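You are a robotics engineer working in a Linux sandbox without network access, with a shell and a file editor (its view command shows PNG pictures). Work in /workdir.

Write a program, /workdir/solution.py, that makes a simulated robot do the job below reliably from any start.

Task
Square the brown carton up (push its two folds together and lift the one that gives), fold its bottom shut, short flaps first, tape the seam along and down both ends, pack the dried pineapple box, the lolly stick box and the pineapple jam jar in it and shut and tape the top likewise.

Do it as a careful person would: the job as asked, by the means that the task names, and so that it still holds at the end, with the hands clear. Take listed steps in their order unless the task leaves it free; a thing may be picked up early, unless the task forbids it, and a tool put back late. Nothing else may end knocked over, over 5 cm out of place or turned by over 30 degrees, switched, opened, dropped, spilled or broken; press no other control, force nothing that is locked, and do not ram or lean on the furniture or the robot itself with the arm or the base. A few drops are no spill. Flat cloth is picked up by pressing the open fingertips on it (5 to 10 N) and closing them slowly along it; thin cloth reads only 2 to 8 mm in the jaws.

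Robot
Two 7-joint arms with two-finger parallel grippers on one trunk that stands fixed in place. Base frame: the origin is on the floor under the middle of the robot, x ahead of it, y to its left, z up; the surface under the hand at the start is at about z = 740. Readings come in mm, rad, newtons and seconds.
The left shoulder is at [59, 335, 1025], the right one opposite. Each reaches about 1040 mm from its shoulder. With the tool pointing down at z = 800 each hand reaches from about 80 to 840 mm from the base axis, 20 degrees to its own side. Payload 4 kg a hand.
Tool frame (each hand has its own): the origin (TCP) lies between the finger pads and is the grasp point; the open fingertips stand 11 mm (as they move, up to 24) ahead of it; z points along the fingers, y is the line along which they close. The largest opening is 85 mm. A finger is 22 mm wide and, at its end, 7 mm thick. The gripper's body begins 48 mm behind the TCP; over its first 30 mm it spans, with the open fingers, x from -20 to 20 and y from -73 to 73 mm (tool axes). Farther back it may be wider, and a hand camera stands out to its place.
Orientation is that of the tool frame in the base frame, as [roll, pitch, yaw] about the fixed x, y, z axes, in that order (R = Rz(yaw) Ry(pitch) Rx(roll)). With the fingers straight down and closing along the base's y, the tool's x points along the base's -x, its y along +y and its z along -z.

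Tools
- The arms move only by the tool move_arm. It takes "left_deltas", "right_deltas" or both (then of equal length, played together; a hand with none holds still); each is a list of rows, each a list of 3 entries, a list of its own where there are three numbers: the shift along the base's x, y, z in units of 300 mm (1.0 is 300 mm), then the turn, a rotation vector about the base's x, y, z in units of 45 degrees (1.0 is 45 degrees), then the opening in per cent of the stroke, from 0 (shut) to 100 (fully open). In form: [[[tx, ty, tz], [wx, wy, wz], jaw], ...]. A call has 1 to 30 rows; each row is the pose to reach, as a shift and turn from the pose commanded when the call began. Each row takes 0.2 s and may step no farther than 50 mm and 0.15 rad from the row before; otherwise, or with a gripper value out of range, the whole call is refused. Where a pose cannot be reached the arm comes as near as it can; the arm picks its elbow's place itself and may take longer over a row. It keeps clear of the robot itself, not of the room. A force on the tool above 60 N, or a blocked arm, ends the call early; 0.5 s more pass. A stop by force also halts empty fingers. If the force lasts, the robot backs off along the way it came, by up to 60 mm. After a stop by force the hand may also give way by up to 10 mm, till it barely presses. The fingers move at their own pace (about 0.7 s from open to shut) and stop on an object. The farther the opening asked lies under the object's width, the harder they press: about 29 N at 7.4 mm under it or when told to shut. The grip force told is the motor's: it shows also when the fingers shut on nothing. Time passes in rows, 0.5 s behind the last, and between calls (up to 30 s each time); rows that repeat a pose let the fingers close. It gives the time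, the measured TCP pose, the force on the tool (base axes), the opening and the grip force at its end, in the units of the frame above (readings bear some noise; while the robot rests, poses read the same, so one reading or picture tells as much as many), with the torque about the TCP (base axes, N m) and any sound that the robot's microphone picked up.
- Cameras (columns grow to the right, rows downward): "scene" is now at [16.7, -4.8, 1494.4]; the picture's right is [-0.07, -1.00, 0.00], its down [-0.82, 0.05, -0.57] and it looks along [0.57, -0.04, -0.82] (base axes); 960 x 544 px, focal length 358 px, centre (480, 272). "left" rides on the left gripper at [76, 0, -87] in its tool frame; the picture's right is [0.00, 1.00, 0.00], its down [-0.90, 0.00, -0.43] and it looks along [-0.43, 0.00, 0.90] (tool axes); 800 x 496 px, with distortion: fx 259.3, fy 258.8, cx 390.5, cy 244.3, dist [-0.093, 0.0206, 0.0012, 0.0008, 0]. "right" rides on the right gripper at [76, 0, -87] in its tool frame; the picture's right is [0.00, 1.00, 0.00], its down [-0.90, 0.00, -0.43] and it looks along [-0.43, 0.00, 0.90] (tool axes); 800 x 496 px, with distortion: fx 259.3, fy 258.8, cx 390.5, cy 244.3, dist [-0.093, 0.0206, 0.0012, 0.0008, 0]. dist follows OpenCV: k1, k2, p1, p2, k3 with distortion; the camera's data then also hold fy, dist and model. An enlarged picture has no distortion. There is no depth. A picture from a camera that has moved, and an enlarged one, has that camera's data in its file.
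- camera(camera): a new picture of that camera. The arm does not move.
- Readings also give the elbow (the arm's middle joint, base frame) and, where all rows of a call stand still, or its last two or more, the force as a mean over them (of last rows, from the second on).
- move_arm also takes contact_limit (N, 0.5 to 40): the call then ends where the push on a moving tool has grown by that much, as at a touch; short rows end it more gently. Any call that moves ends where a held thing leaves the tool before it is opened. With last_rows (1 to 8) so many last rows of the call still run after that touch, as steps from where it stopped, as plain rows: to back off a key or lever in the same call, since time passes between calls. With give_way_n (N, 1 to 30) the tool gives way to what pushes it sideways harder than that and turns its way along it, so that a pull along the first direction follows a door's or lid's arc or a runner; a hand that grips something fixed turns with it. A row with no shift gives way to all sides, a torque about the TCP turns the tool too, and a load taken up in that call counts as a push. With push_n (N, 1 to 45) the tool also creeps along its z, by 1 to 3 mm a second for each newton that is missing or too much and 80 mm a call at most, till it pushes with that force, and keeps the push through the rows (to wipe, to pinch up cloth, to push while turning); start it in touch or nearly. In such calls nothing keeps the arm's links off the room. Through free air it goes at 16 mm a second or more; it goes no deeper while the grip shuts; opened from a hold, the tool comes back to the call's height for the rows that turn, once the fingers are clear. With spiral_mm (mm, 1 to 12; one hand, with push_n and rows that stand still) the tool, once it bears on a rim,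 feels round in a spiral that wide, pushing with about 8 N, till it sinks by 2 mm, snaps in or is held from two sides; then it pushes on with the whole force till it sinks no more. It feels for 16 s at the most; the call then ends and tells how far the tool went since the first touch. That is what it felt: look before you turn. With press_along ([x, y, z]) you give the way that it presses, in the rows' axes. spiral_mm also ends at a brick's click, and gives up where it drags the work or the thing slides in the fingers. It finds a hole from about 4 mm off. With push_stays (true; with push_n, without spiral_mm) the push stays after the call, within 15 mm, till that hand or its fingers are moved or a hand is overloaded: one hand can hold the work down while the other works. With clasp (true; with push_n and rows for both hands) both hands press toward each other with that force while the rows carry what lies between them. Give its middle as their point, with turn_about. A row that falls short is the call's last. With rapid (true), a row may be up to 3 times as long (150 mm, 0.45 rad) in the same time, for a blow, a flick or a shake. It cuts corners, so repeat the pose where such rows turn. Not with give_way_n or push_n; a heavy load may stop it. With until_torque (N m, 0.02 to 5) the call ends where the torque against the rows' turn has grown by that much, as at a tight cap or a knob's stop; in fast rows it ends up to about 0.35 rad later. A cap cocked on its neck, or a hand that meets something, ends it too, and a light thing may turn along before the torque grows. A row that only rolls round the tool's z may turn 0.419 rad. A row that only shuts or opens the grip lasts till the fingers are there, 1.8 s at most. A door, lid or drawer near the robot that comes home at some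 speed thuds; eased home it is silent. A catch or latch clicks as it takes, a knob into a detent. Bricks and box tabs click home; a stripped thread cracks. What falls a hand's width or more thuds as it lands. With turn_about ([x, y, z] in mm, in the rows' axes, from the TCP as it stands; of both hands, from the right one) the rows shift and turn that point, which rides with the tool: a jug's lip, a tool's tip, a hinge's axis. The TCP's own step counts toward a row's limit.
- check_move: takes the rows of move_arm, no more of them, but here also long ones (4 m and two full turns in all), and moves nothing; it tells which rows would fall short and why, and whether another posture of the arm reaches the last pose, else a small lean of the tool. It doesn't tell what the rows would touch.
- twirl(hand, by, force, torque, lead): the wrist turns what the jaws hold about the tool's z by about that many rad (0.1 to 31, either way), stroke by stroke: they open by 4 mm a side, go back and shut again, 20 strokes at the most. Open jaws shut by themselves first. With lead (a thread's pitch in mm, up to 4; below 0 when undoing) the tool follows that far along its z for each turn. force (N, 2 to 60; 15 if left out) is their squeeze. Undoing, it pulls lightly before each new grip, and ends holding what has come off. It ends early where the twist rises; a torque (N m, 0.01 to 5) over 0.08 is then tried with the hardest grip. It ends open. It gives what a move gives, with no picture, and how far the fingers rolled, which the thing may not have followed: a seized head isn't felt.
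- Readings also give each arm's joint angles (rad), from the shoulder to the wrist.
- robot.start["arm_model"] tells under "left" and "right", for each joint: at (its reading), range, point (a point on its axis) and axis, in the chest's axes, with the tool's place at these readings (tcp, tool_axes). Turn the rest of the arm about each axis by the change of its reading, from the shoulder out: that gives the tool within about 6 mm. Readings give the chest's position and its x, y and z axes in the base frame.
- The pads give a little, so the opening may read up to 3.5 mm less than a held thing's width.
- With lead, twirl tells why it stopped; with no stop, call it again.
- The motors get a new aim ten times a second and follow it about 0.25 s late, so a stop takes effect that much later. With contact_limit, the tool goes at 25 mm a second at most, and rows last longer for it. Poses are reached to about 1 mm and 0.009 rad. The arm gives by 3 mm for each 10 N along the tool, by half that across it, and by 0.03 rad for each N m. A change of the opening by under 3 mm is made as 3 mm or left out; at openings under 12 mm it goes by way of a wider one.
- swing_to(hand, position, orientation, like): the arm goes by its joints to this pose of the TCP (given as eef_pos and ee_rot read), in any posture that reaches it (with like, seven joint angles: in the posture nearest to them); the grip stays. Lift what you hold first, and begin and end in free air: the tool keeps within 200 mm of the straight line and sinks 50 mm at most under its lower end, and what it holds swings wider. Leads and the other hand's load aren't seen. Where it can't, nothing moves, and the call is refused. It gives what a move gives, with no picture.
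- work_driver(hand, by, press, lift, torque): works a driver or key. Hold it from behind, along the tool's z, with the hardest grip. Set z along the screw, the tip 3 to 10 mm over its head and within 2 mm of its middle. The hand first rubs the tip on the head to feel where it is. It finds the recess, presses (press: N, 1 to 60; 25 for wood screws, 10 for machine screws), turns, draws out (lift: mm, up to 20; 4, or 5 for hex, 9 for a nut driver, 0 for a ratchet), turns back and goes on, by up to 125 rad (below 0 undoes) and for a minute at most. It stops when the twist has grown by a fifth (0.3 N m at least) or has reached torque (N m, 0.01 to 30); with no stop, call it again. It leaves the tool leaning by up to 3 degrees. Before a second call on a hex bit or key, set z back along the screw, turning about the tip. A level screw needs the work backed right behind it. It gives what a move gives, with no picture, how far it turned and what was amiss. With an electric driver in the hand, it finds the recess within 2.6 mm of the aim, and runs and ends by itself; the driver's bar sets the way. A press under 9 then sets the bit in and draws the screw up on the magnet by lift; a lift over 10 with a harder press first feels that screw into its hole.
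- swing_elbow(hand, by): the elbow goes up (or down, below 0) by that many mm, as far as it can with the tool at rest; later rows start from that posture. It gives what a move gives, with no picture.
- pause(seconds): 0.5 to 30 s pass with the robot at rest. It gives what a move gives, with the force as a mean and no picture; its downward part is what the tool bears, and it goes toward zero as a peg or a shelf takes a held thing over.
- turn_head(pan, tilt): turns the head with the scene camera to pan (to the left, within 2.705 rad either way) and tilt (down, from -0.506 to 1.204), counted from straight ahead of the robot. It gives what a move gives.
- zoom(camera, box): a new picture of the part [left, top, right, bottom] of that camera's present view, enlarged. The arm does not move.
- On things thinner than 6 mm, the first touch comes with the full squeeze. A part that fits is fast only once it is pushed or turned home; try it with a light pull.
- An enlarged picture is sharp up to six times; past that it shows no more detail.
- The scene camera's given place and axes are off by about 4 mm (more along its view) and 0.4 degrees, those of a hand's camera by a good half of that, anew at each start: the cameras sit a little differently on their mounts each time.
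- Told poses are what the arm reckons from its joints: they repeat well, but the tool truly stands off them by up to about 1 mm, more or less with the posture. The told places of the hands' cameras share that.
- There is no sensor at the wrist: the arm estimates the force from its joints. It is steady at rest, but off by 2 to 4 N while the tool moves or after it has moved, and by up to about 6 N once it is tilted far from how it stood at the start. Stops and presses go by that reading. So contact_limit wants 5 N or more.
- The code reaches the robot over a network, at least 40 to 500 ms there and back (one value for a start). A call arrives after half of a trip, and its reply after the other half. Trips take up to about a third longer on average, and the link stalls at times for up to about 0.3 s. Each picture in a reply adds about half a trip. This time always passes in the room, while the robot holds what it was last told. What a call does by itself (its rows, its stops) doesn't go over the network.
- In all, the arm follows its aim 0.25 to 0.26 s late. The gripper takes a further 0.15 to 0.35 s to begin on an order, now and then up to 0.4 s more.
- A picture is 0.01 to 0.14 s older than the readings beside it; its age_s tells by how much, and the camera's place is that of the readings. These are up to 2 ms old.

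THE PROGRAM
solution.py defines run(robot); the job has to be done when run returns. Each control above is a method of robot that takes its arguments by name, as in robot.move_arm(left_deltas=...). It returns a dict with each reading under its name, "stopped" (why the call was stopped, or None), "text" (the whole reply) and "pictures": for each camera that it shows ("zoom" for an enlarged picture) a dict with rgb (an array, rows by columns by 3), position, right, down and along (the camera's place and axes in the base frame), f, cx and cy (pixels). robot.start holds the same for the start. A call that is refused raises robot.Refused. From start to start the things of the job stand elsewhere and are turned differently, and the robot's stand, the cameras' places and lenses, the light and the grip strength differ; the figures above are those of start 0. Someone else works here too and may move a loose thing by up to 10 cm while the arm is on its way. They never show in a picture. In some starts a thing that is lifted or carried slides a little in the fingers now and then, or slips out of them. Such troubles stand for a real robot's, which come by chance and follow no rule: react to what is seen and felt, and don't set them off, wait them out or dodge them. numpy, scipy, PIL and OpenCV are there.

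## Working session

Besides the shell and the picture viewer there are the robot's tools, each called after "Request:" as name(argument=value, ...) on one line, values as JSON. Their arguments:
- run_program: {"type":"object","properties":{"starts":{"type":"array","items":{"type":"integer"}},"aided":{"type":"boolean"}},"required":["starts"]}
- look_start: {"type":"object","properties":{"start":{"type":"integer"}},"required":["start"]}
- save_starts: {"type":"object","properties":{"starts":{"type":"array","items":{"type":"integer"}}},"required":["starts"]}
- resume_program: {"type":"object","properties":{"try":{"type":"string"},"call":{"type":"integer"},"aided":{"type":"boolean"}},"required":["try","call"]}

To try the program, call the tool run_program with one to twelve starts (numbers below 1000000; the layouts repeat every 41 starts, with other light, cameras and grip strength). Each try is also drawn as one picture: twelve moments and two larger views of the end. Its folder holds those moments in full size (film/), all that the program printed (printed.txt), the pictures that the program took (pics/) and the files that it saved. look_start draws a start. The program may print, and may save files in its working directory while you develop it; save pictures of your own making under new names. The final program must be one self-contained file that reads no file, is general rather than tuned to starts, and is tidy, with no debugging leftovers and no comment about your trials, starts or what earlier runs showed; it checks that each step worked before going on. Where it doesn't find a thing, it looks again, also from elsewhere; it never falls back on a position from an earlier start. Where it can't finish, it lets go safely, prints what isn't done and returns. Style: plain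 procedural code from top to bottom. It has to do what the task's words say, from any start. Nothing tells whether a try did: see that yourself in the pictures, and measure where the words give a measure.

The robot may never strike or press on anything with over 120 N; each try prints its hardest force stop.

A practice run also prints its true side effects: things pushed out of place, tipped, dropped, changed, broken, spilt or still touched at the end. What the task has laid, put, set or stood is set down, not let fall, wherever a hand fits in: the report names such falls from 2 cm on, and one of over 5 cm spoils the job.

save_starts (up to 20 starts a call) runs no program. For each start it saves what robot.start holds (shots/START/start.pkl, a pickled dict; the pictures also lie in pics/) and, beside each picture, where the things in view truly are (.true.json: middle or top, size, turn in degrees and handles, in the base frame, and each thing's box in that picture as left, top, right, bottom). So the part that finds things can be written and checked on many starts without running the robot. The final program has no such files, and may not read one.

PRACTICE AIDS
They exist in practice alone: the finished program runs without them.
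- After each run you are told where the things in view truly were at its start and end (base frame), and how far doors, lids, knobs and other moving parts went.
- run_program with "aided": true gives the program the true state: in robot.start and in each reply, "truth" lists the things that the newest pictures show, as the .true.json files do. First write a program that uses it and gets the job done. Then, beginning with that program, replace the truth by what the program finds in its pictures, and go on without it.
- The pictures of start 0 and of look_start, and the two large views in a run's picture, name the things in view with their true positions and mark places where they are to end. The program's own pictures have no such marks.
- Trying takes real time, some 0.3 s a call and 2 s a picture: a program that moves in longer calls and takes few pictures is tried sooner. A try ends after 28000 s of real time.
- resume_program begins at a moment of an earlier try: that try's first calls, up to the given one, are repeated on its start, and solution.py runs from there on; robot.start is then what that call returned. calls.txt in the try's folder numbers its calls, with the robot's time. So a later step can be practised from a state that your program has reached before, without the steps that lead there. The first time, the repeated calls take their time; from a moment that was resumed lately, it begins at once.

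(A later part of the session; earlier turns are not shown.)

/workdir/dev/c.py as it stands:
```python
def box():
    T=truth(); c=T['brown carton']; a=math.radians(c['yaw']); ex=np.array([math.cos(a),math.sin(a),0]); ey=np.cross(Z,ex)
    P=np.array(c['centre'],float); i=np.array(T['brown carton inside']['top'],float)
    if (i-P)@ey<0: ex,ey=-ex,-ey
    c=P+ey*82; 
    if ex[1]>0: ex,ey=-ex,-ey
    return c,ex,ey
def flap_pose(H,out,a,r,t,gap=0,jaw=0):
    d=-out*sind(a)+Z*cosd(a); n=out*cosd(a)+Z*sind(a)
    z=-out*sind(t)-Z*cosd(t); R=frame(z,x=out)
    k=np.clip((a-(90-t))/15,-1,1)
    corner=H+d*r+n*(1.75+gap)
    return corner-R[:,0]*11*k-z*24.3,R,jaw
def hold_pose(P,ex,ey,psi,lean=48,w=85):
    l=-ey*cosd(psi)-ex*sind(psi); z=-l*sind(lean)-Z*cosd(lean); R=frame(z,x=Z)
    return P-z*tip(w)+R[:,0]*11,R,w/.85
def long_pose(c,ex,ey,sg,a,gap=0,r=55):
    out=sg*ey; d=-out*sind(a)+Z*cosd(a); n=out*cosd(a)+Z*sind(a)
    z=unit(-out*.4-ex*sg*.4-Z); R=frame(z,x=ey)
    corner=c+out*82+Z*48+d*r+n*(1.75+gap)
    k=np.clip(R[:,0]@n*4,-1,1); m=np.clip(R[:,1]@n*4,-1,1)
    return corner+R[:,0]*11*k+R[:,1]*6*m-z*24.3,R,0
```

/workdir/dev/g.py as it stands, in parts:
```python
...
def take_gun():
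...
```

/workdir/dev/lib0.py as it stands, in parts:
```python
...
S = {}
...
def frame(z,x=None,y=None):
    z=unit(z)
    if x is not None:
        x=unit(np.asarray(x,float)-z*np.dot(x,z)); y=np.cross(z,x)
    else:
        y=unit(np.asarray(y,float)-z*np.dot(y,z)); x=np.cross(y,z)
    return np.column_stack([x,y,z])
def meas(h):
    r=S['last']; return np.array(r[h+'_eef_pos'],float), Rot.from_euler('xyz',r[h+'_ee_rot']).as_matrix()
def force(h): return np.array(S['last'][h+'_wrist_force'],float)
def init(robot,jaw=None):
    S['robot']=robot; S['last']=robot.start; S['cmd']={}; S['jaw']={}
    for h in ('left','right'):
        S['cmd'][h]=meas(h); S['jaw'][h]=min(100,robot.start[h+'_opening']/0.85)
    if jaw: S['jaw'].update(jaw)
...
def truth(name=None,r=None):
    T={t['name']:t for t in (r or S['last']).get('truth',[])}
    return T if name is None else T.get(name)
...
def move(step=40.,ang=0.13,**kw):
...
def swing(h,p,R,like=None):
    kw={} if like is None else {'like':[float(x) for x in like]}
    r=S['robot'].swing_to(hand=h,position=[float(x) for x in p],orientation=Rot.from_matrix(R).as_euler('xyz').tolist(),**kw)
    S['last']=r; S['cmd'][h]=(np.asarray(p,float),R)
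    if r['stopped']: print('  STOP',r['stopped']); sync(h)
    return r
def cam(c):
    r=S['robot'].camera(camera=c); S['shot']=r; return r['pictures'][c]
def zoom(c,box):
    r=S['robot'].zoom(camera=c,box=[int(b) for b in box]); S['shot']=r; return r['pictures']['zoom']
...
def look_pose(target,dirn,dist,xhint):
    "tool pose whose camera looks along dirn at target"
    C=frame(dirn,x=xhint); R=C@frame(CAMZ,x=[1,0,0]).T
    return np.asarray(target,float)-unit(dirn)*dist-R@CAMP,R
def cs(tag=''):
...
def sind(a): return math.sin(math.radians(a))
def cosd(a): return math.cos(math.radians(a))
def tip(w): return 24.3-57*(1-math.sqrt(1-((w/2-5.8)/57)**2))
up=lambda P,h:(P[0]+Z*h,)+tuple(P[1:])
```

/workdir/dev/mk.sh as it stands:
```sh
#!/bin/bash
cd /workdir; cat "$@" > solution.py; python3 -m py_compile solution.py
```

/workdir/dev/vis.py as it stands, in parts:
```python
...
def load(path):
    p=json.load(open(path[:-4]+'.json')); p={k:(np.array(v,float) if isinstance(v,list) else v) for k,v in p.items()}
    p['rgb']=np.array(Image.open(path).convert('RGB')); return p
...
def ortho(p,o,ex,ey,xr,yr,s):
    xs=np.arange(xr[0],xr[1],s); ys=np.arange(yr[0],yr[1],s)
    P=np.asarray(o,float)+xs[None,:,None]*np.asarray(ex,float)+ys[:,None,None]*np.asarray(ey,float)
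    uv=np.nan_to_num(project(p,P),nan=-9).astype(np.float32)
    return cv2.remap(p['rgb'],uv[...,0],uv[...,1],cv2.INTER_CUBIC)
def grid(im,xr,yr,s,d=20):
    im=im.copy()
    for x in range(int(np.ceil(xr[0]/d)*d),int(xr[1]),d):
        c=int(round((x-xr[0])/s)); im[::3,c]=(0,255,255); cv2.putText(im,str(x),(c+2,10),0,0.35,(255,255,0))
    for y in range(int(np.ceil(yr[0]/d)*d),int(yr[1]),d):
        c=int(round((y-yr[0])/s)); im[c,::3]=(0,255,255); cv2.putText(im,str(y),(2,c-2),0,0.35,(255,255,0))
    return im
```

View /tmp/m.png

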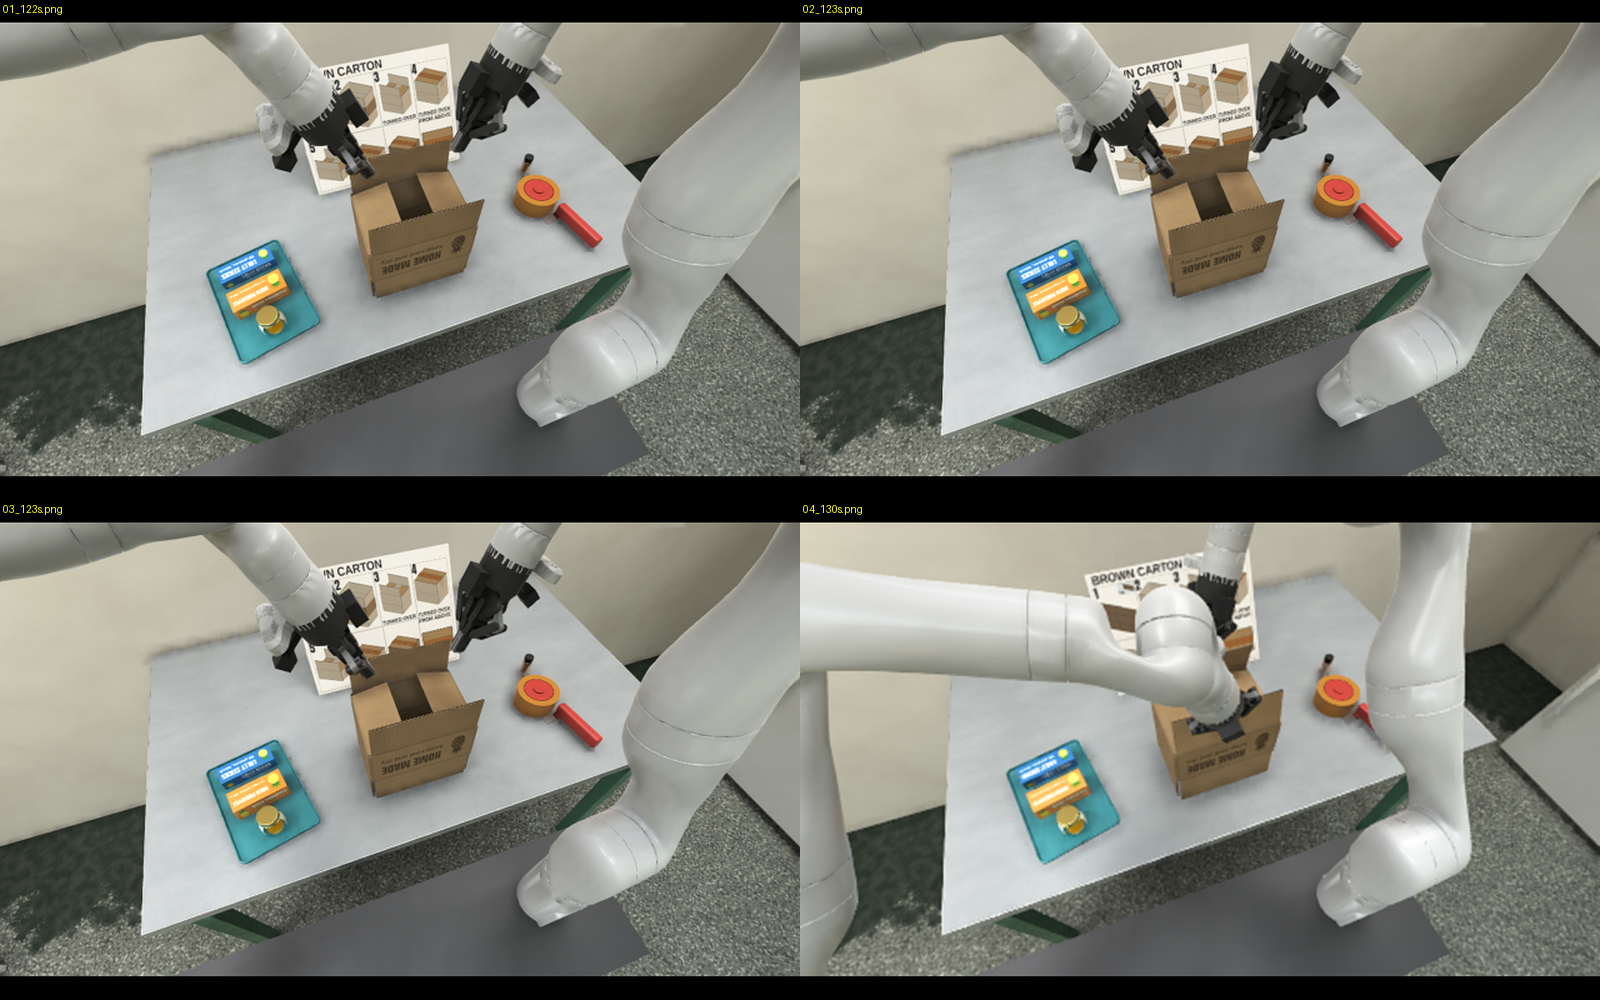

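```bash
cd /workdir
cat > dev/e6.py <<'EOF'
def run(robot):
    init(robot); cam('scene'); c,ex,ey=box()
    F=lambda sg,a,gap=0:flap_pose(c+sg*ex*112+Z*44,sg*ex,a,60,float(np.interp(a,[130,170],[25,0])),gap)
    for h,sg in (('left',-1),('right',1)):
        P=F(sg,0,20); swing(h,P[0]+Z*60,P[1])
    move(left=F(-1,0,20),right=F(1,0,20),step=15)
    def go(a0,a1,**k):
        As=np.linspace(a0,a1,int(abs(a1-a0)/15)+2); move(left=[F(-1,a) for a in As],right=[F(1,a) for a in As],step=k.get('step',12))
        T=truth(); print(a1,T['brown carton left bottom flap']['now'],T['brown carton right bottom flap']['now'],force('left'),force('right'))
    go(0,120); go(120,35)
    for k in range(3): go(35,120); go(120,35)
    go(35,120); robot.pause(seconds=10); go(120,35); print('held 10')
    go(35,120); robot.pause(seconds=30); go(120,35); print('held 30')
    go(35,120); robot.pause(seconds=30); robot.pause(seconds=30); robot.pause(seconds=30); go(120,35); print('held 90')
    go(35,135); go(135,35); go(35,150); go(150,45); cam('scene')
EOF
dev/mk.sh dev/lib0.py dev/c.py dev/e6.py
```

```text
(no output)
```

Request:
resume_program(try="017_start38", call=35, aided=true)

```text
start 38: the program ran to its end; ended at 298 s after 28 calls; force stops 0; side effects: none; picture: runs/021_start38/film.png
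truly, at the start (base frame, mm): brown carton middle [451.0, -170.0, 742.0], turned -90.0 degrees; dried pineapple box middle [455.0, 149.0, 764.0], turned 103.0 degrees; brown carton inside top [408.0, -170.0, 823.0], turned -90.0 degrees; lolly stick box middle [538.0, 168.0, 759.0], turned 103.0 degrees; pineapple jam jar middle [377.0, 132.0, 774.0], turned 103.0 degrees; teal goods tray middle [460.0, 150.0, 745.0], turned 103.0 degrees; brown carton back wall middle [451.0, -330.0, 751.0], turned to 178.0 degrees (shut 90.0, open 0.0); brown carton back top flap middle [539.0, -330.0, 751.0], turned to 0.0 degrees (shut 90.0, open 0.0); brown carton back bottom flap middle [362.0, -330.0, 751.0], turned to 0.0 degrees (shut 90.0, open 0.0); brown carton left wall middle [451.0, -140.0, 748.0], turned to 2.0 degrees (shut 90.0, open 0.0); brown carton front top flap middle [539.0, -170.0, 742.0], turned to 0.0 degrees (shut 90.0, open 0.0); brown carton left top flap middle [535.0, -140.0, 748.0], turned to 0.0 degrees (shut 90.0, open 0.0); brown carton front bottom flap middle [362.0, -170.0, 742.0], turned to 0.0 degrees (shut 90.0, open 0.0); brown carton left bottom flap middle [366.0, -140.0, 748.0], turned to 0.0 degrees (shut 90.0, open 0.0); carton leaflet middle [810.0, -250.0, 873.0], turned -90.0 degrees; red tape gun middle [460.0, -590.0, 769.0], turned 10.0 degrees
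truly, at the end (base frame, mm): brown carton middle [368.0, -203.0, 869.0], turned -90.0 degrees; dried pineapple box middle [455.0, 149.0, 764.0], turned 103.0 degrees; brown carton inside top [450.0, -203.0, 911.0], turned -90.0 degrees; lolly stick box middle [538.0, 168.0, 759.0], turned 103.0 degrees; pineapple jam jar middle [377.0, 132.0, 774.0], turned 103.0 degrees; brown carton right bottom flap middle [451.0, -278.0, 919.0], turned to 81.6 degrees (shut 90.0, open 0.0); brown carton left bottom flap middle [449.0, -135.0, 919.0], turned to 81.4 degrees (shut 90.0, open 0.0); brown carton right wall middle [449.0, -318.0, 869.0], turned to 87.6 degrees (shut 90.0, open 0.0); brown carton left wall middle [451.0, -95.0, 869.0], turned to 87.6 degrees (shut 90.0, open 0.0); brown carton front bottom flap middle [367.0, -202.0, 958.0], turned to -1.4 degrees (shut 90.0, open 0.0); brown carton back bottom flap middle [533.0, -210.0, 958.0], turned to -1.4 degrees (shut 90.0, open 0.0); brown carton back wall middle [532.0, -210.0, 869.0], turned to 92.4 degrees (shut 90.0, open 0.0); brown carton right top flap middle [449.0, -318.0, 784.0], turned to -0.0 degrees (shut 90.0, open 0.0); brown carton left top flap middle [451.0, -95.0, 784.0], turned to -0.0 degrees (shut 90.0, open 0.0); brown carton back top flap middle [531.0, -210.0, 780.0], turned to 0.6 degrees (shut 90.0, open 0.0); brown carton front top flap middle [369.0, -203.0, 780.0], turned to 0.7 degrees (shut 90.0, open 0.0)
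truly, parts that move: brown carton back wall turns from 90 (shut) to 0 (open) degrees: 178 at the start, 92.4 to 178 on the way, 92.4 at the end; brown carton back top flap turns from 90 (shut) to 0 (open) degrees: 0 at the start, 0 to 1.5 on the way, 0.6 at the end; brown carton back bottom flap turns from 90 (shut) to 0 (open) degrees: 0 at the start, -1.5 to 0 on the way, -1.4 at the end; brown carton left wall turns from 90 (shut) to 0 (open) degrees: 2 at the start, 2 to 87.6 on the way, 87.6 at the end; brown carton front top flap turns from 90 (shut) to 0 (open) degrees: 0 at the start, 0 to 1.4 on the way, 0.7 at the end; brown carton left top flap turns from 90 (shut) to 0 (open) degrees: 0 at the start, 0 to 0 on the way, -0 at the end; brown carton front bottom flap turns from 90 (shut) to 0 (open) degrees: 0 at the start, -1.5 to 0 on the way, -1.4 at the end; brown carton left bottom flap turns from 90 (shut) to 0 (open) degrees: 0 at the start, 0 to 149.6 on the way, 81.4 at the end
120 118.0 118.3 [0.7 0.1 3.5] [1.5 0.8 3.7]
35 60.8 60.9 [-2.3  2.8 -2.1] [ 2.2 -0.1  0.1]
120 118.6 119.7 [ 1.  -0.9  2.1] [1.3 1.1 2.3]
35 64.0 64.3 [ 1.1  1.6 -0.6] [ 2.1  1.1 -1.5]
120 118.4 119.0 [-1.6 -2.4  1.3] [2.1 1.4 2.9]
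35 66.2 66.4 [-0.7  0.5 -1. ] [ 2.5  1.6 -0.9]
120 118.1 119.2 [ 0.4 -0.7  2.7] [1.3 1.6 3.2]
35 67.5 67.8 [ 0.3  0.7 -1.8] [ 0.3  0.8 -0.7]
120 118.7 119.4 [0.  0.2 1.9] [2.4 2.1 3. ]
35 71.4 71.6 [ 1.   0.1 -2.9] [ 1.3  0.3 -1.1]
held 10
120 118.5 119.3 [ 0.8 -2.5  0.9] [1.3 0.  4.3]
35 71.4 71.7 [-0.7  0.1 -2. ] [ 1.1  0.8 -0.1]
held 30
120 118.8 119.7 [ 0.8 -0.7  1.7] [0.8 2.2 2.9]
35 71.5 72.1 [ 0.3  0.1 -2.3] [ 0.9  2.2 -0.8]
held 90
135 134.2 135.2 [-0.5 -0.1  3. ] [3.1 1.8 3.2]
35 75.2 75.7 [-0.7 -0.2 -2.7] [ 1.2 -0.2 -0.1]
150 149.6 149.3 [ 1.3 -1.2  3.3] [1.3 2.7 1.9]
45 81.4 81.6 [ 1.7  0.5 -2.6] [ 1.3  1.6 -1.7]
```

```bash
cd /workdir
cat > dev/e8.py <<'EOF'
def run(robot):
    init(robot); import pickle; out=[]
    P=np.array([500,-330,900.])
    p,R=look_pose(P+Z*90,[0,-1,0],330,[0,0,1]); swing('left',p,R)
    for x,j in (([1,0,0],100),([0,1,0],100),([0,1,0],61),([0,1,0],26),([0,1,0],0)):
        move(right=(P,frame(-Z,x=x),j)); S['last']=robot.pause(seconds=1)
        z=zoom('left',[150,90,650,400]); out.append((z,meas('right'),S['last']['right_opening']))
    pickle.dump(out,open('hand.pkl','wb'))
EOF
dev/mk.sh dev/lib0.py dev/e8.py
```

```text
(no output)
```

Request:
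run_program(starts=[38])

```text
start 38: the program crashed; ended at 0 s after 1 calls; force stops 0; side effects: none; picture: runs/022_start38/film.png
truly, at the start (base frame, mm): brown carton middle [451.0, -170.0, 742.0], turned -90.0 degrees; dried pineapple box middle [455.0, 149.0, 764.0], turned 103.0 degrees; brown carton inside top [408.0, -170.0, 823.0], turned -90.0 degrees; lolly stick box middle [538.0, 168.0, 759.0], turned 103.0 degrees; pineapple jam jar middle [377.0, 132.0, 774.0], turned 103.0 degrees; teal goods tray middle [460.0, 150.0, 745.0], turned 103.0 degrees; brown carton back wall middle [451.0, -330.0, 751.0], turned to 178.0 degrees (shut 90.0, open 0.0); brown carton back top flap middle [539.0, -330.0, 751.0], turned to 0.0 degrees (shut 90.0, open 0.0); brown carton back bottom flap middle [362.0, -330.0, 751.0], turned to 0.0 degrees (shut 90.0, open 0.0); brown carton left wall middle [451.0, -140.0, 748.0], turned to 2.0 degrees (shut 90.0, open 0.0); brown carton front top flap middle [539.0, -170.0, 742.0], turned to 0.0 degrees (shut 90.0, open 0.0); brown carton left top flap middle [535.0, -140.0, 748.0], turned to 0.0 degrees (shut 90.0, open 0.0); brown carton front bottom flap middle [362.0, -170.0, 742.0], turned to 0.0 degrees (shut 90.0, open 0.0); brown carton left bottom flap middle [366.0, -140.0, 748.0], turned to 0.0 degrees (shut 90.0, open 0.0); carton leaflet middle [810.0, -250.0, 873.0], turned -90.0 degrees; red tape gun middle [460.0, -590.0, 769.0], turned 10.0 degrees
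truly, at the end (base frame, mm): brown carton middle [451.0, -170.0, 742.0], turned -90.0 degrees; dried pineapple box middle [455.0, 149.0, 764.0], turned 103.0 degrees; brown carton inside top [408.0, -170.0, 823.0], turned -90.0 degrees; lolly stick box middle [538.0, 168.0, 759.0], turned 103.0 degrees; pineapple jam jar middle [377.0, 132.0, 774.0], turned 103.0 degrees; teal goods tray middle [460.0, 150.0, 745.0], turned 103.0 degrees; brown carton back wall middle [451.0, -330.0, 751.0], turned to 178.0 degrees (shut 90.0, open 0.0); brown carton back top flap middle [539.0, -330.0, 751.0], turned to 0.0 degrees (shut 90.0, open 0.0); brown carton back bottom flap middle [362.0, -330.0, 751.0], turned to 0.0 degrees (shut 90.0, open 0.0); brown carton left wall middle [451.0, -140.0, 748.0], turned to 2.0 degrees (shut 90.0, open 0.0); brown carton front top flap middle [539.0, -170.0, 742.0], turned to 0.0 degrees (shut 90.0, open 0.0); brown carton left top flap middle [535.0, -140.0, 748.0], turned to 0.0 degrees (shut 90.0, open 0.0); brown carton front bottom flap middle [362.0, -170.0, 742.0], turned to 0.0 degrees (shut 90.0, open 0.0); brown carton left bottom flap middle [366.0, -140.0, 748.0], turned to 0.0 degrees (shut 90.0, open 0.0); carton leaflet middle [810.0, -250.0, 873.0], turned -90.0 degrees; red tape gun middle [460.0, -590.0, 769.0], turned 10.0 degrees
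truly, parts that move: brown carton back wall turns from 90 (shut) to 0 (open) degrees: 178 at the start, 178 to 178 on the way, 178 at the end; brown carton back top flap turns from 90 (shut) to 0 (open) degrees: 0 at the start, 0 to 0 on the way, 0 at the end; brown carton back bottom flap turns from 90 (shut) to 0 (open) degrees: 0 at the start, 0 to 0 on the way, 0 at the end; brown carton left wall turns from 90 (shut) to 0 (open) degrees: 2 at the start, 2 to 2 on the way, 2 at the end; brown carton front top flap turns from 90 (shut) to 0 (open) degrees: 0 at the start, 0 to 0 on the way, 0 at the end; brown carton left top flap turns from 90 (shut) to 0 (open) degrees: 0 at the start, 0 to 0 on the way, 0 at the end; brown carton front bottom flap turns from 90 (shut) to 0 (open) degrees: 0 at the start, 0 to 0 on the way, 0 at the end; brown carton left bottom flap turns from 90 (shut) to 0 (open) degrees: 0 at the start, 0 to 0 on the way, 0 at the end
Traceback (most recent call last):
  File "solution.py", line 119, in run
    p,R=look_pose(P+Z*90,[0,-1,0],330,[0,0,1]); swing('left',p,R)
                                                ~~~~~^^^^^^^^^^^^
  File "solution.py", line 84, in swing
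    r=S['robot'].swing_to(hand=h,position=[float(x) for x in p],orientation=Rot.from_matrix(R).as_euler('xyz').tolist(),**kw)
Refused: it found no way there; nothing moved
```

```bash
cd /workdir; sed -i "s/p,R=look_pose(P+Z\*90,\[0,-1,0\],330,\[0,0,1\]); swing('left',p,R)/p,R=look_pose(P+Z*90,[0,-1,0],380,[-1,0,0]); move(left=(p,R)); print(p)/; s/\[150,90,650,400\]/[220,144,560,344]/" dev/e8.py; dev/mk.sh dev/lib0.py dev/e8.py
python3 - <<'EOF'
import json,numpy as np
def rect(t,size=None):
    a=np.radians(t['yaw']); u=np.array([np.cos(a),np.sin(a)]); v=np.array([-u[1],u[0]]); s=size or t['size']; c=np.array(t['centre'][:2])
    return np.array([c+u*i*s[0]/2+v*j*s[1]/2 for i in(-1,1) for j in(-1,1)])
for k in range(41):
    T={}
    for c in ('scene','left','right'):
        T.update({t['name']:t for t in json.load(open(f'shots/{k}/pics/000_{c}.true.json'))['things']})
    c=T['brown carton']; g=T.get('red tape gun'); t=T['teal goods tray']; l=T['carton leaflet']
    print(k,'c',c['centre'][:2],c['yaw'],'| tray',t['centre'][:2],t['yaw'],int(rect(t)[:,1].min()),'| gun',g and (g['centre'][:2],g['yaw'],int(rect(g)[:,1].max())),'| leaf',l['centre'][:2],l['yaw'])
EOF
```

```text
0 c [475.0, -175.0] -84.0 | tray [588.0, 130.0] -166.0 -17 | gun ([455.0, -505.0], -9.0, -419) | leaf [815.0, -288.0] -99.0
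1 c [496.0, -42.0] -99.0 | tray [574.0, 242.0] 130.0 89 | gun ([469.0, -438.0], -2.0, -370) | leaf [810.0, -150.0] -90.0
2 c [445.0, -242.0] -87.0 | tray [610.0, 124.0] 161.0 -28 | gun None | leaf [819.0, -329.0] -86.0
3 c [450.0, -184.0] -100.0 | tray [588.0, 153.0] 82.0 45 | gun ([477.0, -572.0], -1.0, -506) | leaf [815.0, -261.0] -94.0
4 c [452.0, -191.0] -102.0 | tray [538.0, 182.0] 69.0 51 | gun ([493.0, -582.0], -6.0, -503) | leaf [816.0, -288.0] -82.0
5 c [383.0, -141.0] -107.0 | tray [498.0, 133.0] -89.0 40 | gun ([427.0, -586.0], 21.0, -472) | leaf [761.0, -200.0] -89.0
6 c [412.0, -158.0] -68.0 | tray [381.0, 162.0] -143.0 4 | gun None | leaf [761.0, -130.0] -91.0
7 c [420.0, -42.0] -104.0 | tray [492.0, 262.0] -125.0 113 | gun ([436.0, -408.0], 5.0, -332) | leaf [763.0, -142.0] -96.0
8 c [440.0, -177.0] -116.0 | tray [501.0, 125.0] 141.0 -32 | gun ([441.0, -595.0], 5.0, -519) | leaf [766.0, -244.0] -90.0Traceback (most recent call last):
  File "<stdin>", line 9, in <module>
KeyError: 'carton leaflet'
```

Request:
run_program(starts=[38], aided=true)

```text
start 38: the program ran to its end; ended at 25 s after 16 calls; force stops 0; side effects: none; picture: runs/023_start38/film.png
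truly, at the start (base frame, mm): brown carton middle [451.0, -170.0, 742.0], turned -90.0 degrees; dried pineapple box middle [455.0, 149.0, 764.0], turned 103.0 degrees; brown carton inside top [408.0, -170.0, 823.0], turned -90.0 degrees; lolly stick box middle [538.0, 168.0, 759.0], turned 103.0 degrees; pineapple jam jar middle [377.0, 132.0, 774.0], turned 103.0 degrees; teal goods tray middle [460.0, 150.0, 745.0], turned 103.0 degrees; brown carton back wall middle [451.0, -330.0, 751.0], turned to 178.0 degrees (shut 90.0, open 0.0); brown carton back top flap middle [539.0, -330.0, 751.0], turned to 0.0 degrees (shut 90.0, open 0.0); brown carton back bottom flap middle [362.0, -330.0, 751.0], turned to 0.0 degrees (shut 90.0, open 0.0); brown carton left wall middle [451.0, -140.0, 748.0], turned to 2.0 degrees (shut 90.0, open 0.0); brown carton front top flap middle [539.0, -170.0, 742.0], turned to 0.0 degrees (shut 90.0, open 0.0); brown carton left top flap middle [535.0, -140.0, 748.0], turned to 0.0 degrees (shut 90.0, open 0.0); brown carton front bottom flap middle [362.0, -170.0, 742.0], turned to 0.0 degrees (shut 90.0, open 0.0); brown carton left bottom flap middle [366.0, -140.0, 748.0], turned to 0.0 degrees (shut 90.0, open 0.0); carton leaflet middle [810.0, -250.0, 873.0], turned -90.0 degrees; red tape gun middle [460.0, -590.0, 769.0], turned 10.0 degrees
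truly, at the end (base frame, mm): brown carton middle [451.0, -170.0, 742.0], turned -90.0 degrees; dried pineapple box middle [455.0, 149.0, 764.0], turned 103.0 degrees; brown carton inside top [408.0, -170.0, 823.0], turned -90.0 degrees; lolly stick box middle [538.0, 168.0, 759.0], turned 103.0 degrees; pineapple jam jar middle [377.0, 132.0, 774.0], turned 103.0 degrees; brown carton back top flap middle [539.0, -330.0, 751.0], turned to 0.0 degrees (shut 90.0, open 0.0); brown carton back wall middle [451.0, -330.0, 751.0], turned to 178.0 degrees (shut 90.0, open 0.0); brown carton back bottom flap middle [362.0, -330.0, 751.0], turned to 0.0 degrees (shut 90.0, open 0.0); brown carton front top flap middle [539.0, -170.0, 742.0], turned to 0.0 degrees (shut 90.0, open 0.0); brown carton left top flap middle [535.0, -140.0, 748.0], turned to 0.0 degrees (shut 90.0, open 0.0); brown carton left wall middle [451.0, -140.0, 748.0], turned to 2.0 degrees (shut 90.0, open 0.0); brown carton front bottom flap middle [362.0, -170.0, 742.0], turned to 0.0 degrees (shut 90.0, open 0.0); brown carton left bottom flap middle [366.0, -140.0, 748.0], turned to 0.0 degrees (shut 90.0, open 0.0); red tape gun middle [460.0, -590.0, 769.0], turned 10.0 degrees; carton leaflet middle [810.0, -250.0, 873.0], turned -90.0 degrees; teal goods tray middle [460.0, 150.0, 745.0], turned 103.0 degrees
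truly, parts that move: brown carton back wall turns from 90 (shut) to 0 (open) degrees: 178 at the start, 178 to 178 on the way, 178 at the end; brown carton back top flap turns from 90 (shut) to 0 (open) degrees: 0 at the start, 0 to 0 on the way, 0 at the end; brown carton back bottom flap turns from 90 (shut) to 0 (open) degrees: 0 at the start, 0 to 0 on the way, 0 at the end; brown carton left wall turns from 90 (shut) to 0 (open) degrees: 2 at the start, 2 to 2 on the way, 2 at the end; brown carton front top flap turns from 90 (shut) to 0 (open) degrees: 0 at the start, 0 to 0 on the way, 0 at the end; brown carton left top flap turns from 90 (shut) to 0 (open) degrees: 0 at the start, 0 to 0 on the way, 0 at the end; brown carton front bottom flap turns from 90 (shut) to 0 (open) degrees: 0 at the start, 0 to 0 on the way, 0 at the end; brown carton left bottom flap turns from 90 (shut) to 0 (open) degrees: 0 at the start, 0 to 0 on the way, 0 at the end
[531.2 -61.2 990. ]
```

```bash
cd /workdir; cat > /tmp/h.py <<'EOF'
import sys,pickle,numpy as np,cv2
sys.path.insert(0,'dev'); from vis import *
import glob
o=pickle.load(open(glob.glob('runs/023_start38/**/hand.pkl',recursive=True)[0],'rb'))
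ims=[]
for k,(z,(p,R),w) in enumerate(o):
    z={a:(np.array(b) if isinstance(b,list) else b) for a,b in z.items()}
    ax=R[:,0] if k==0 else R[:,1]
    xr=(-110,130) if k==0 else (-100,100); yr=(-190,35)
    im=ortho(z,p,ax,R[:,2],xr,yr,.5); im=(255*(im/255.)**.6).astype(np.uint8); ims.append(grid(im,xr,yr,.5,20)); print(w)
Image.fromarray(np.hstack(ims[:1]+ims[1:3]+ims[4:])).save('/tmp/m.png')
EOF
python3 /tmp/h.py
cat > dev/layouts.py <<'EOF'
import json,numpy as np
def rect(t,size=None):
    a=np.radians(t['yaw']); u=np.array([np.cos(a),np.sin(a)]); v=np.array([-u[1],u[0]]); s=size or t['size']; c=np.array(t['centre'][:2])
    return np.array([c+u*i*s[0]/2+v*j*s[1]/2 for i in(-1,1) for j in(-1,1)])
def things(k):
    T={}
    for c in ('scene','left','right'):
        T.update({t['name']:t for t in json.load(open(f'/workdir/shots/{k}/pics/000_{c}.true.json'))['things']})
    return T
if __name__=='__main__':
  for k in range(41):
    T=things(k); c=T['brown carton']; g=T.get('red tape gun'); t=T['teal goods tray']; l=T.get('carton leaflet'); I=lambda t:(int(t['centre'][0]),int(t['centre'][1]),int(t['yaw']))
    print(k,'c',*I(c),'|t',*I(t),int(rect(t)[:,1].min()),'|g',*(I(g)+(int(rect(g)[:,1].max()),) if g else ''),'|l',*(I(l) if l else ''))
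EOF
python3 dev/layouts.py
```

```text
85.1
85.1
52.1
22.1
0.0
0 c 475 -175 -84 |t 588 130 -166 -17 |g 455 -505 -9 -419 |l 815 -288 -99
1 c 496 -42 -99 |t 574 242 130 89 |g 469 -438 -2 -370 |l 810 -150 -90
2 c 445 -242 -87 |t 610 124 161 -28 |g |l 819 -329 -86
3 c 450 -184 -100 |t 588 153 82 45 |g 477 -572 -1 -506 |l 815 -261 -94
4 c 452 -191 -102 |t 538 182 69 51 |g 493 -582 -6 -503 |l 816 -288 -82
5 c 383 -141 -107 |t 498 133 -89 40 |g 427 -586 21 -472 |l 761 -200 -89
6 c 412 -158 -68 |t 381 162 -143 4 |g |l 761 -130 -91
7 c 420 -42 -104 |t 492 262 -125 113 |g 436 -408 5 -332 |l 763 -142 -96
8 c 440 -177 -116 |t 501 125 141 -32 |g 441 -595 5 -519 |l 766 -244 -90
9 c 420 -25 -78 |t 386 273 50 120 |g |l
10 c 450 -170 -69 |t 414 127 -46 -28 |g 406 -589 10 -500 |l 759 -314 -89
11 c 510 -240 -127 |t 526 182 -160 29 |g |l 812 -262 -89
12 c 417 -217 -80 |t 546 108 -30 -49 |g 447 -650 -3 -579 |l 760 -305 -85
13 c 400 -220 -90 |t 407 43 -109 -84 |g 410 -640 10 -551 |l 760 -300 -90
14 c 439 -129 -79 |t 431 165 -46 9 |g 494 -504 5 -428 |l 814 -252 -87
15 c 485 -117 -90 |t 489 173 -99 63 |g 519 -517 -1 -451 |l
16 c 460 -205 -87 |t 517 130 -48 -23 |g 498 -574 20 -462 |l 816 -245 -92
17 c 389 -179 -87 |t 337 98 -7 -41 |g 442 -532 8 -448 |l 759 -279 -94
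18 c 427 -37 -80 |t 419 267 159 113 |g |l 765 -138 -90
19 c 406 -38 -105 |t 377 256 9 113 |g |l 760 -52 -98
20 c 468 -145 -95 |t 507 193 56 45 |g 451 -510 18 -403 |l 819 -190 -86
21 c 432 -72 -110 |t 368 202 104 83 |g 386 -520 9 -434 |l 766 -72 -104
22 c 442 -102 -88 |t 482 208 -105 87 |g 439 -468 25 -346 |l 760 -278 -77
23 c 542 -2 -104 |t 621 256 -94 157 |g 545 -377 -13 -281 |l 861 -89 -90
24 c 514 -124 -107 |t 529 222 -24 66 |g 525 -519 -2 -451 |l 863 -204 -96
25 c 415 -173 -120 |t 516 188 -144 29 |g 424 -560 -16 -457 |l 769 -257 -94
26 c 471 -138 -127 |t 423 134 105 13 |g |l 810 -301 -96
27 c 450 -119 -68 |t 567 159 101 45 |g |l 763 -259 -88
28 c 418 -148 -81 |t 516 210 -86 111 |g 448 -575 32 -440 |l 762 -144 -101
29 c 503 -13 -113 |t 497 325 -151 167 |g 549 -421 31 -288 |l
30 c 503 -144 -113 |t 464 174 142 16 |g 489 -621 25 -499 |l 811 -226 -81
31 c 509 -174 -112 |t 611 124 -158 -30 |g 537 -527 2 -459 |l
32 c 447 -170 -80 |t 457 181 68 48 |g 435 -569 7 -488 |l 810 -249 -96
33 c 505 -119 -82 |t 542 149 -4 13 |g 473 -511 25 -389 |l 810 -213 -96
34 c 469 -222 -97 |t 497 69 -152 -88 |g 493 -583 18 -476 |l 815 -276 -96
35 c 472 -58 -123 |t 454 224 92 129 |g 483 -507 -8 -423 |l 814 -218 -101
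36 c 513 -82 -112 |t 528 156 -95 55 |g |l
37 c 475 -83 -81 |t 583 203 113 69 |g 468 -544 -5 -468 |l 814 -212 -92
38 c 451 -170 -90 |t 460 150 103 33 |g 460 -590 10 -501 |l 810 -250 -90
39 c 455 -23 -110 |t 451 273 -28 115 |g 401 -387 6 -308 |l 759 -157 -95
40 c 392 -122 -51 |t 518 176 63 36 |g 432 -537 24 -417 |l 764 -257 -77
```

View /tmp/m.png

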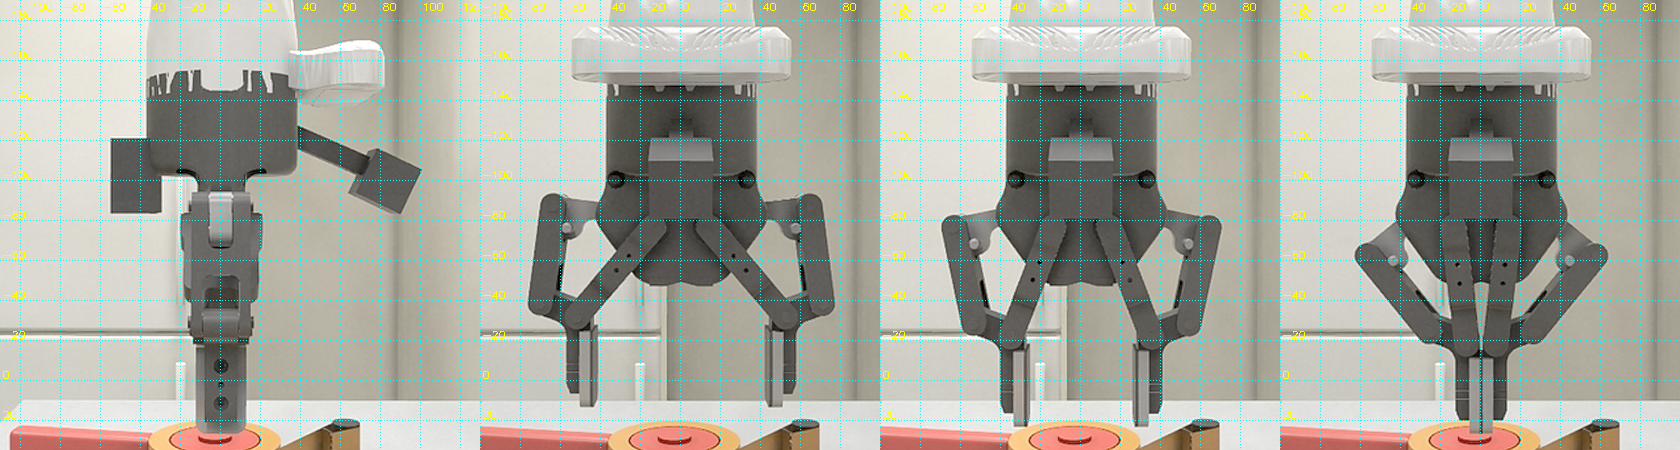

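```bash
cd /workdir
cat >> dev/c.py <<'EOF'
def near_pose(c,ex,ey,a,r=63,gap=0,at=0):
    d=ey*sind(a)+Z*cosd(a); n=-ey*cosd(a)+Z*sind(a); P=c-ey*82+Z*48+d*r+n*(1.75+gap)+ex*at
    p,R,j=hold_pose(np.zeros(3),ex,ey,35); f=R[:,1]*np.sign(R[:,1]@ey)
    k=np.clip(R[:,0]@n*4,-1,1)
    return P-f*(46+3.5*cosd(a))-R[:,2]*tip(85)+R[:,0]*11*k,R,j
def far_pose(c,ex,ey,a,gap=0,r=55,at=55):
    p,R,j=long_pose(c,ex,ey,1,a,gap,r); return p+ex*at,R,j
EOF
cat > dev/e7.py <<'EOF'
def run(robot):
    init(robot,{'left':0,'right':0}); cam('scene'); c,ex,ey=box(); print(c,ex)
    J=lambda:print(S['last']['left_joint angles'],S['last']['right_joint angles'])
    P=up(near_pose(c,ex,ey,0,gap=40),80)
    try: swing('left',P[0]+[0,150,0],P[1],like=[.3,.6,-1,1.8,.4,1.,-1])
    except robot.Refused as e: print(e)
    J(); RA=frame(-Z,x=ey); A=c+ey*45+Z*(44+1.75+11)
    move(left=P,right=(A+Z*110,RA,100)); J()
    move(left=near_pose(c,ex,ey,0,gap=15),right=(A+Z*35,RA),step=20)
    move(right=(A-Z*20,RA),step=8); cs('A')
    for As in ([0,10,20],[30,40],[55,70],[80,90]):
        move(left=[near_pose(c,ex,ey,a,r=68-a/12) for a in As],step=6); cs(As[-1])
    cam('scene')
    move(left=up(near_pose(c,ex,ey,90,r=60.5),-3),right=(A+Z*110,RA),step=20); cs('Aoff')
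    move(right=[up(far_pose(c,ex,ey,0,25),70),far_pose(c,ex,ey,0,15)],step=25); J()
    for As in ([0,15,30,45],[60,75,90],[93]):
        move(right=[far_pose(c,ex,ey,a) for a in As],step=8); cs(As[-1])
    H=c+ex*45+Z*49.75; N=near_pose(c,ex,ey,90,r=60.5)
    move(left=[up(N,10),hold_pose(H+Z*10,ex,ey,35),hold_pose(H-Z*3,ex,ey,35)],step=8); cs('straddle')
    p,R=S['cmd']['right']; move(right=[(p-R[:,2]*80,R),([450,-560,1050],frame(-Z,x=[1,0,0]),60)]); cs('free'); J(); cam('scene'); cam('left')
    take_gun(); cam('right'); cam('scene'); print(box())
EOF
dev/mk.sh dev/lib0.py dev/c.py dev/g.py dev/e7.py
```

```text
(no output)
```

Request:
resume_program(try="018_start38", call=51, aided=true)

```text
start 38: the program crashed; ended at 182 s after 28 calls; force stops 0; side effects: order gun is still touched; picture: runs/024_start38/film.png
truly, at the start (base frame, mm): brown carton middle [451.0, -170.0, 742.0], turned -90.0 degrees; dried pineapple box middle [455.0, 149.0, 764.0], turned 103.0 degrees; brown carton inside top [408.0, -170.0, 823.0], turned -90.0 degrees; lolly stick box middle [538.0, 168.0, 759.0], turned 103.0 degrees; pineapple jam jar middle [377.0, 132.0, 774.0], turned 103.0 degrees; teal goods tray middle [460.0, 150.0, 745.0], turned 103.0 degrees; brown carton back wall middle [451.0, -330.0, 751.0], turned to 178.0 degrees (shut 90.0, open 0.0); brown carton back top flap middle [539.0, -330.0, 751.0], turned to 0.0 degrees (shut 90.0, open 0.0); brown carton back bottom flap middle [362.0, -330.0, 751.0], turned to 0.0 degrees (shut 90.0, open 0.0); brown carton left wall middle [451.0, -140.0, 748.0], turned to 2.0 degrees (shut 90.0, open 0.0); brown carton front top flap middle [539.0, -170.0, 742.0], turned to 0.0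 degrees (shut 90.0, open 0.0); brown carton left top flap middle [535.0, -140.0, 748.0], turned to 0.0 degrees (shut 90.0, open 0.0); brown carton front bottom flap middle [362.0, -170.0, 742.0], turned to 0.0 degrees (shut 90.0, open 0.0); brown carton left bottom flap middle [366.0, -140.0, 748.0], turned to 0.0 degrees (shut 90.0, open 0.0); carton leaflet middle [810.0, -250.0, 873.0], turned -90.0 degrees; red tape gun middle [460.0, -590.0, 769.0], turned 10.0 degrees
truly, at the end (base frame, mm): brown carton middle [490.0, -217.0, 869.0], turned -126.0 degrees; dried pineapple box middle [455.0, 149.0, 764.0], turned 103.0 degrees; brown carton inside top [557.0, -264.0, 911.0], turned -126.0 degrees; lolly stick box middle [538.0, 168.0, 759.0], turned 103.0 degrees; pineapple jam jar middle [377.0, 132.0, 774.0], turned 103.0 degrees; brown carton front bottom flap middle [494.0, -219.0, 958.0], turned to 6.1 degrees (shut 90.0, open 0.0); brown carton right bottom flap middle [514.0, -325.0, 922.0], turned to 77.5 degrees (shut 90.0, open 0.0); brown carton right wall middle [490.0, -357.0, 869.0], turned to 88.5 degrees (shut 90.0, open 0.0); brown carton left bottom flap middle [597.0, -207.0, 920.0], turned to 80.1 degrees (shut 90.0, open 0.0); brown carton front top flap middle [490.0, -216.0, 780.0], turned to -1.4 degrees (shut 90.0, open 0.0); red tape gun middle [510.0, -581.0, 990.0], turned 9.0 degrees; brown carton back bottom flap middle [621.0, -315.0, 958.0], turned to 0.3 degrees (shut 90.0, open 0.0); brown carton right top flap middle [490.0, -357.0, 784.0], turned to -0.0 degrees (shut 90.0, open 0.0); brown carton back wall middle [621.0, -315.0, 869.0], turned to 91.5 degrees (shut 90.0, open 0.0); brown carton left wall middle [621.0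, -175.0, 869.0], turned to 88.5 degrees (shut 90.0, open 0.0); brown carton back top flap middle [619.0, -314.0, 780.0], turned to 3.3 degrees (shut 90.0, open 0.0)
truly, parts that move: brown carton back wall turns from 90 (shut) to 0 (open) degrees: 178 at the start, 90.4 to 178 on the way, 91.5 at the end; brown carton back top flap turns from 90 (shut) to 0 (open) degrees: 0 at the start, 0 to 16.1 on the way, 3.3 at the end; brown carton back bottom flap turns from 90 (shut) to 0 (open) degrees: 0 at the start, -1.2 to 6.3 on the way, 0.3 at the end; brown carton left wall turns from 90 (shut) to 0 (open) degrees: 2 at the start, 2 to 89.6 on the way, 88.5 at the end; brown carton front top flap turns from 90 (shut) to 0 (open) degrees: 0 at the start, -3.3 to 1 on the way, -1.4 at the end; brown carton left top flap turns from 90 (shut) to 0 (open) degrees: 0 at the start, 0 to 0 on the way, -0 at the end; brown carton front bottom flap turns from 90 (shut) to 0 (open) degrees: 0 at the start, -1.3 to 19.8 on the way, 6.1 at the end; brown carton left bottom flap turns from 90 (shut) to 0 (open) degrees: 0 at the start, 0 to 108.3 on the way, 80.1 at the end
f:7 lbf:88 lw:88 rbf:77 |l [ 400.3 -239.5  931.4] F[ 1.2  2.5 -1.6] |r [ 493.1 -204.  1036.4] F[ 1.8 -0.9 -1.8] 
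[0.963, 0.668, -0.405, 1.752, 1.66, 0.653, -1.958] [-0.066, 0.808, 0.03, 0.944, -0.356, 1.785, 0.14]
45 t155.3 c[441.0, -207.0, 869.0] yaw-86.0 tilt90 z[821.0, 917.0] btf:3 fbf:7 lbf:88 lw:88 rbf:77 |l [ 400.  -239.5  930.7] F[ 1.1  2.3 -0.3] |r [ 510.6 -261.2  977.5] F[ 1.4 -1.4  0.1] 
90 t157.3 c[440.0, -207.0, 869.0] yaw-86.0 tilt90 z[821.0, 917.0] btf:3 fbf:7 lbf:88 lw:88 rbf:85 |l [ 399.8 -239.6  930.7] F[ 0.8  2.2 -0.4] |r [ 473.1 -263.2  946. ] F[2.1 0.4 0.3] 
93 t158.1 c[440.0, -207.0, 869.0] yaw-86.0 tilt90 z[821.0, 917.0] btf:3 fbf:7 lbf:88 lw:88 rbf:88 |l [ 399.9 -239.5  930.7] F[ 0.7  2.1 -0.4] |r [ 473.2 -263.   942.6] F[ 1.  -0.2  0.8] 
straddle t161.0 c[485.0, -215.0, 869.0] yaw-126.0 tilt90 z[821.0, 917.0] btf:4 fbf:7 ftf:-2 lbf:81 lw:88 rbf:88 |l [ 443.5 -248.3  936.7] F[-8.2  8.7  8. ] |r [ 476.2 -266.1  943.1] F[ 9.2 -3.6  0.7] 
free t164.1 c[490.0, -217.0, 869.0] yaw-126.0 tilt90 z[821.0, 917.0] btf:3 fbf:6 lbf:80 lw:88 rbf:78 |l [ 447.6 -247.9  930.8] F[ 1.4  3.9 -0.1] |r [ 450.  -558.9 1049.7] F[0.5 0.7 0.3] 
[0.897, 0.709, -0.389, 1.66, 1.63, 0.59, -1.843] [-0.414, 0.351, 0.175, 1.417, -0.058, 1.384, 0.59]
grip t171.4 grip@ [-128.3  -17.5   17.5] ang -0.1 dv 17.3 low 740.0 F [-0.1 -0.9  2. ] T [0.28, 0.08, 0.24] o 22.1 20.6 
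50 t176.1 grip@ [-143.9  -16.3   11.7] ang 47.7 dv 16.9 low 733.0 F [-0.4 -0.4 -4.3] T [-0.09, 0.13, -0.05] o 22.1 21.1 
lift t179.4 grip@ [-148.5  -15.9    5.5] ang 71.4 dv 16.4 low 838.0 F [ 0.7  1.4 -5.3] T [-0.3, 0.34, -0.02] o 22.1 21.0 
hang t181.0 grip@ [-149.3  -16.4    4.8] ang 71.4 dv 16.7 low 838.0 F [ 0.9  1.1 -5.2] T [-0.22, 0.39, 0.03] o 22.1 21.1 
vert t181.8 grip@ [-149.4  -16.6    4. ] ang 71.9 dv 17.2 low 835.0 F [ 1.4  0.5 -4.5] T [-0.16, 0.28, -0.04] o 22.1 20.9 
Traceback (most recent call last):
  File "solution.py", line 191, in run
    take_gun(); cam('right'); cam('scene'); print(box())
                                                  ~~~^^
  File "solution.py", line 118, in box
    P=np.array(c['centre'],float); i=np.array(T['brown carton inside']['top'],float)
                                              ~^^^^^^^^^^^^^^^^^^^^^^^
KeyError: 'brown carton inside'
```

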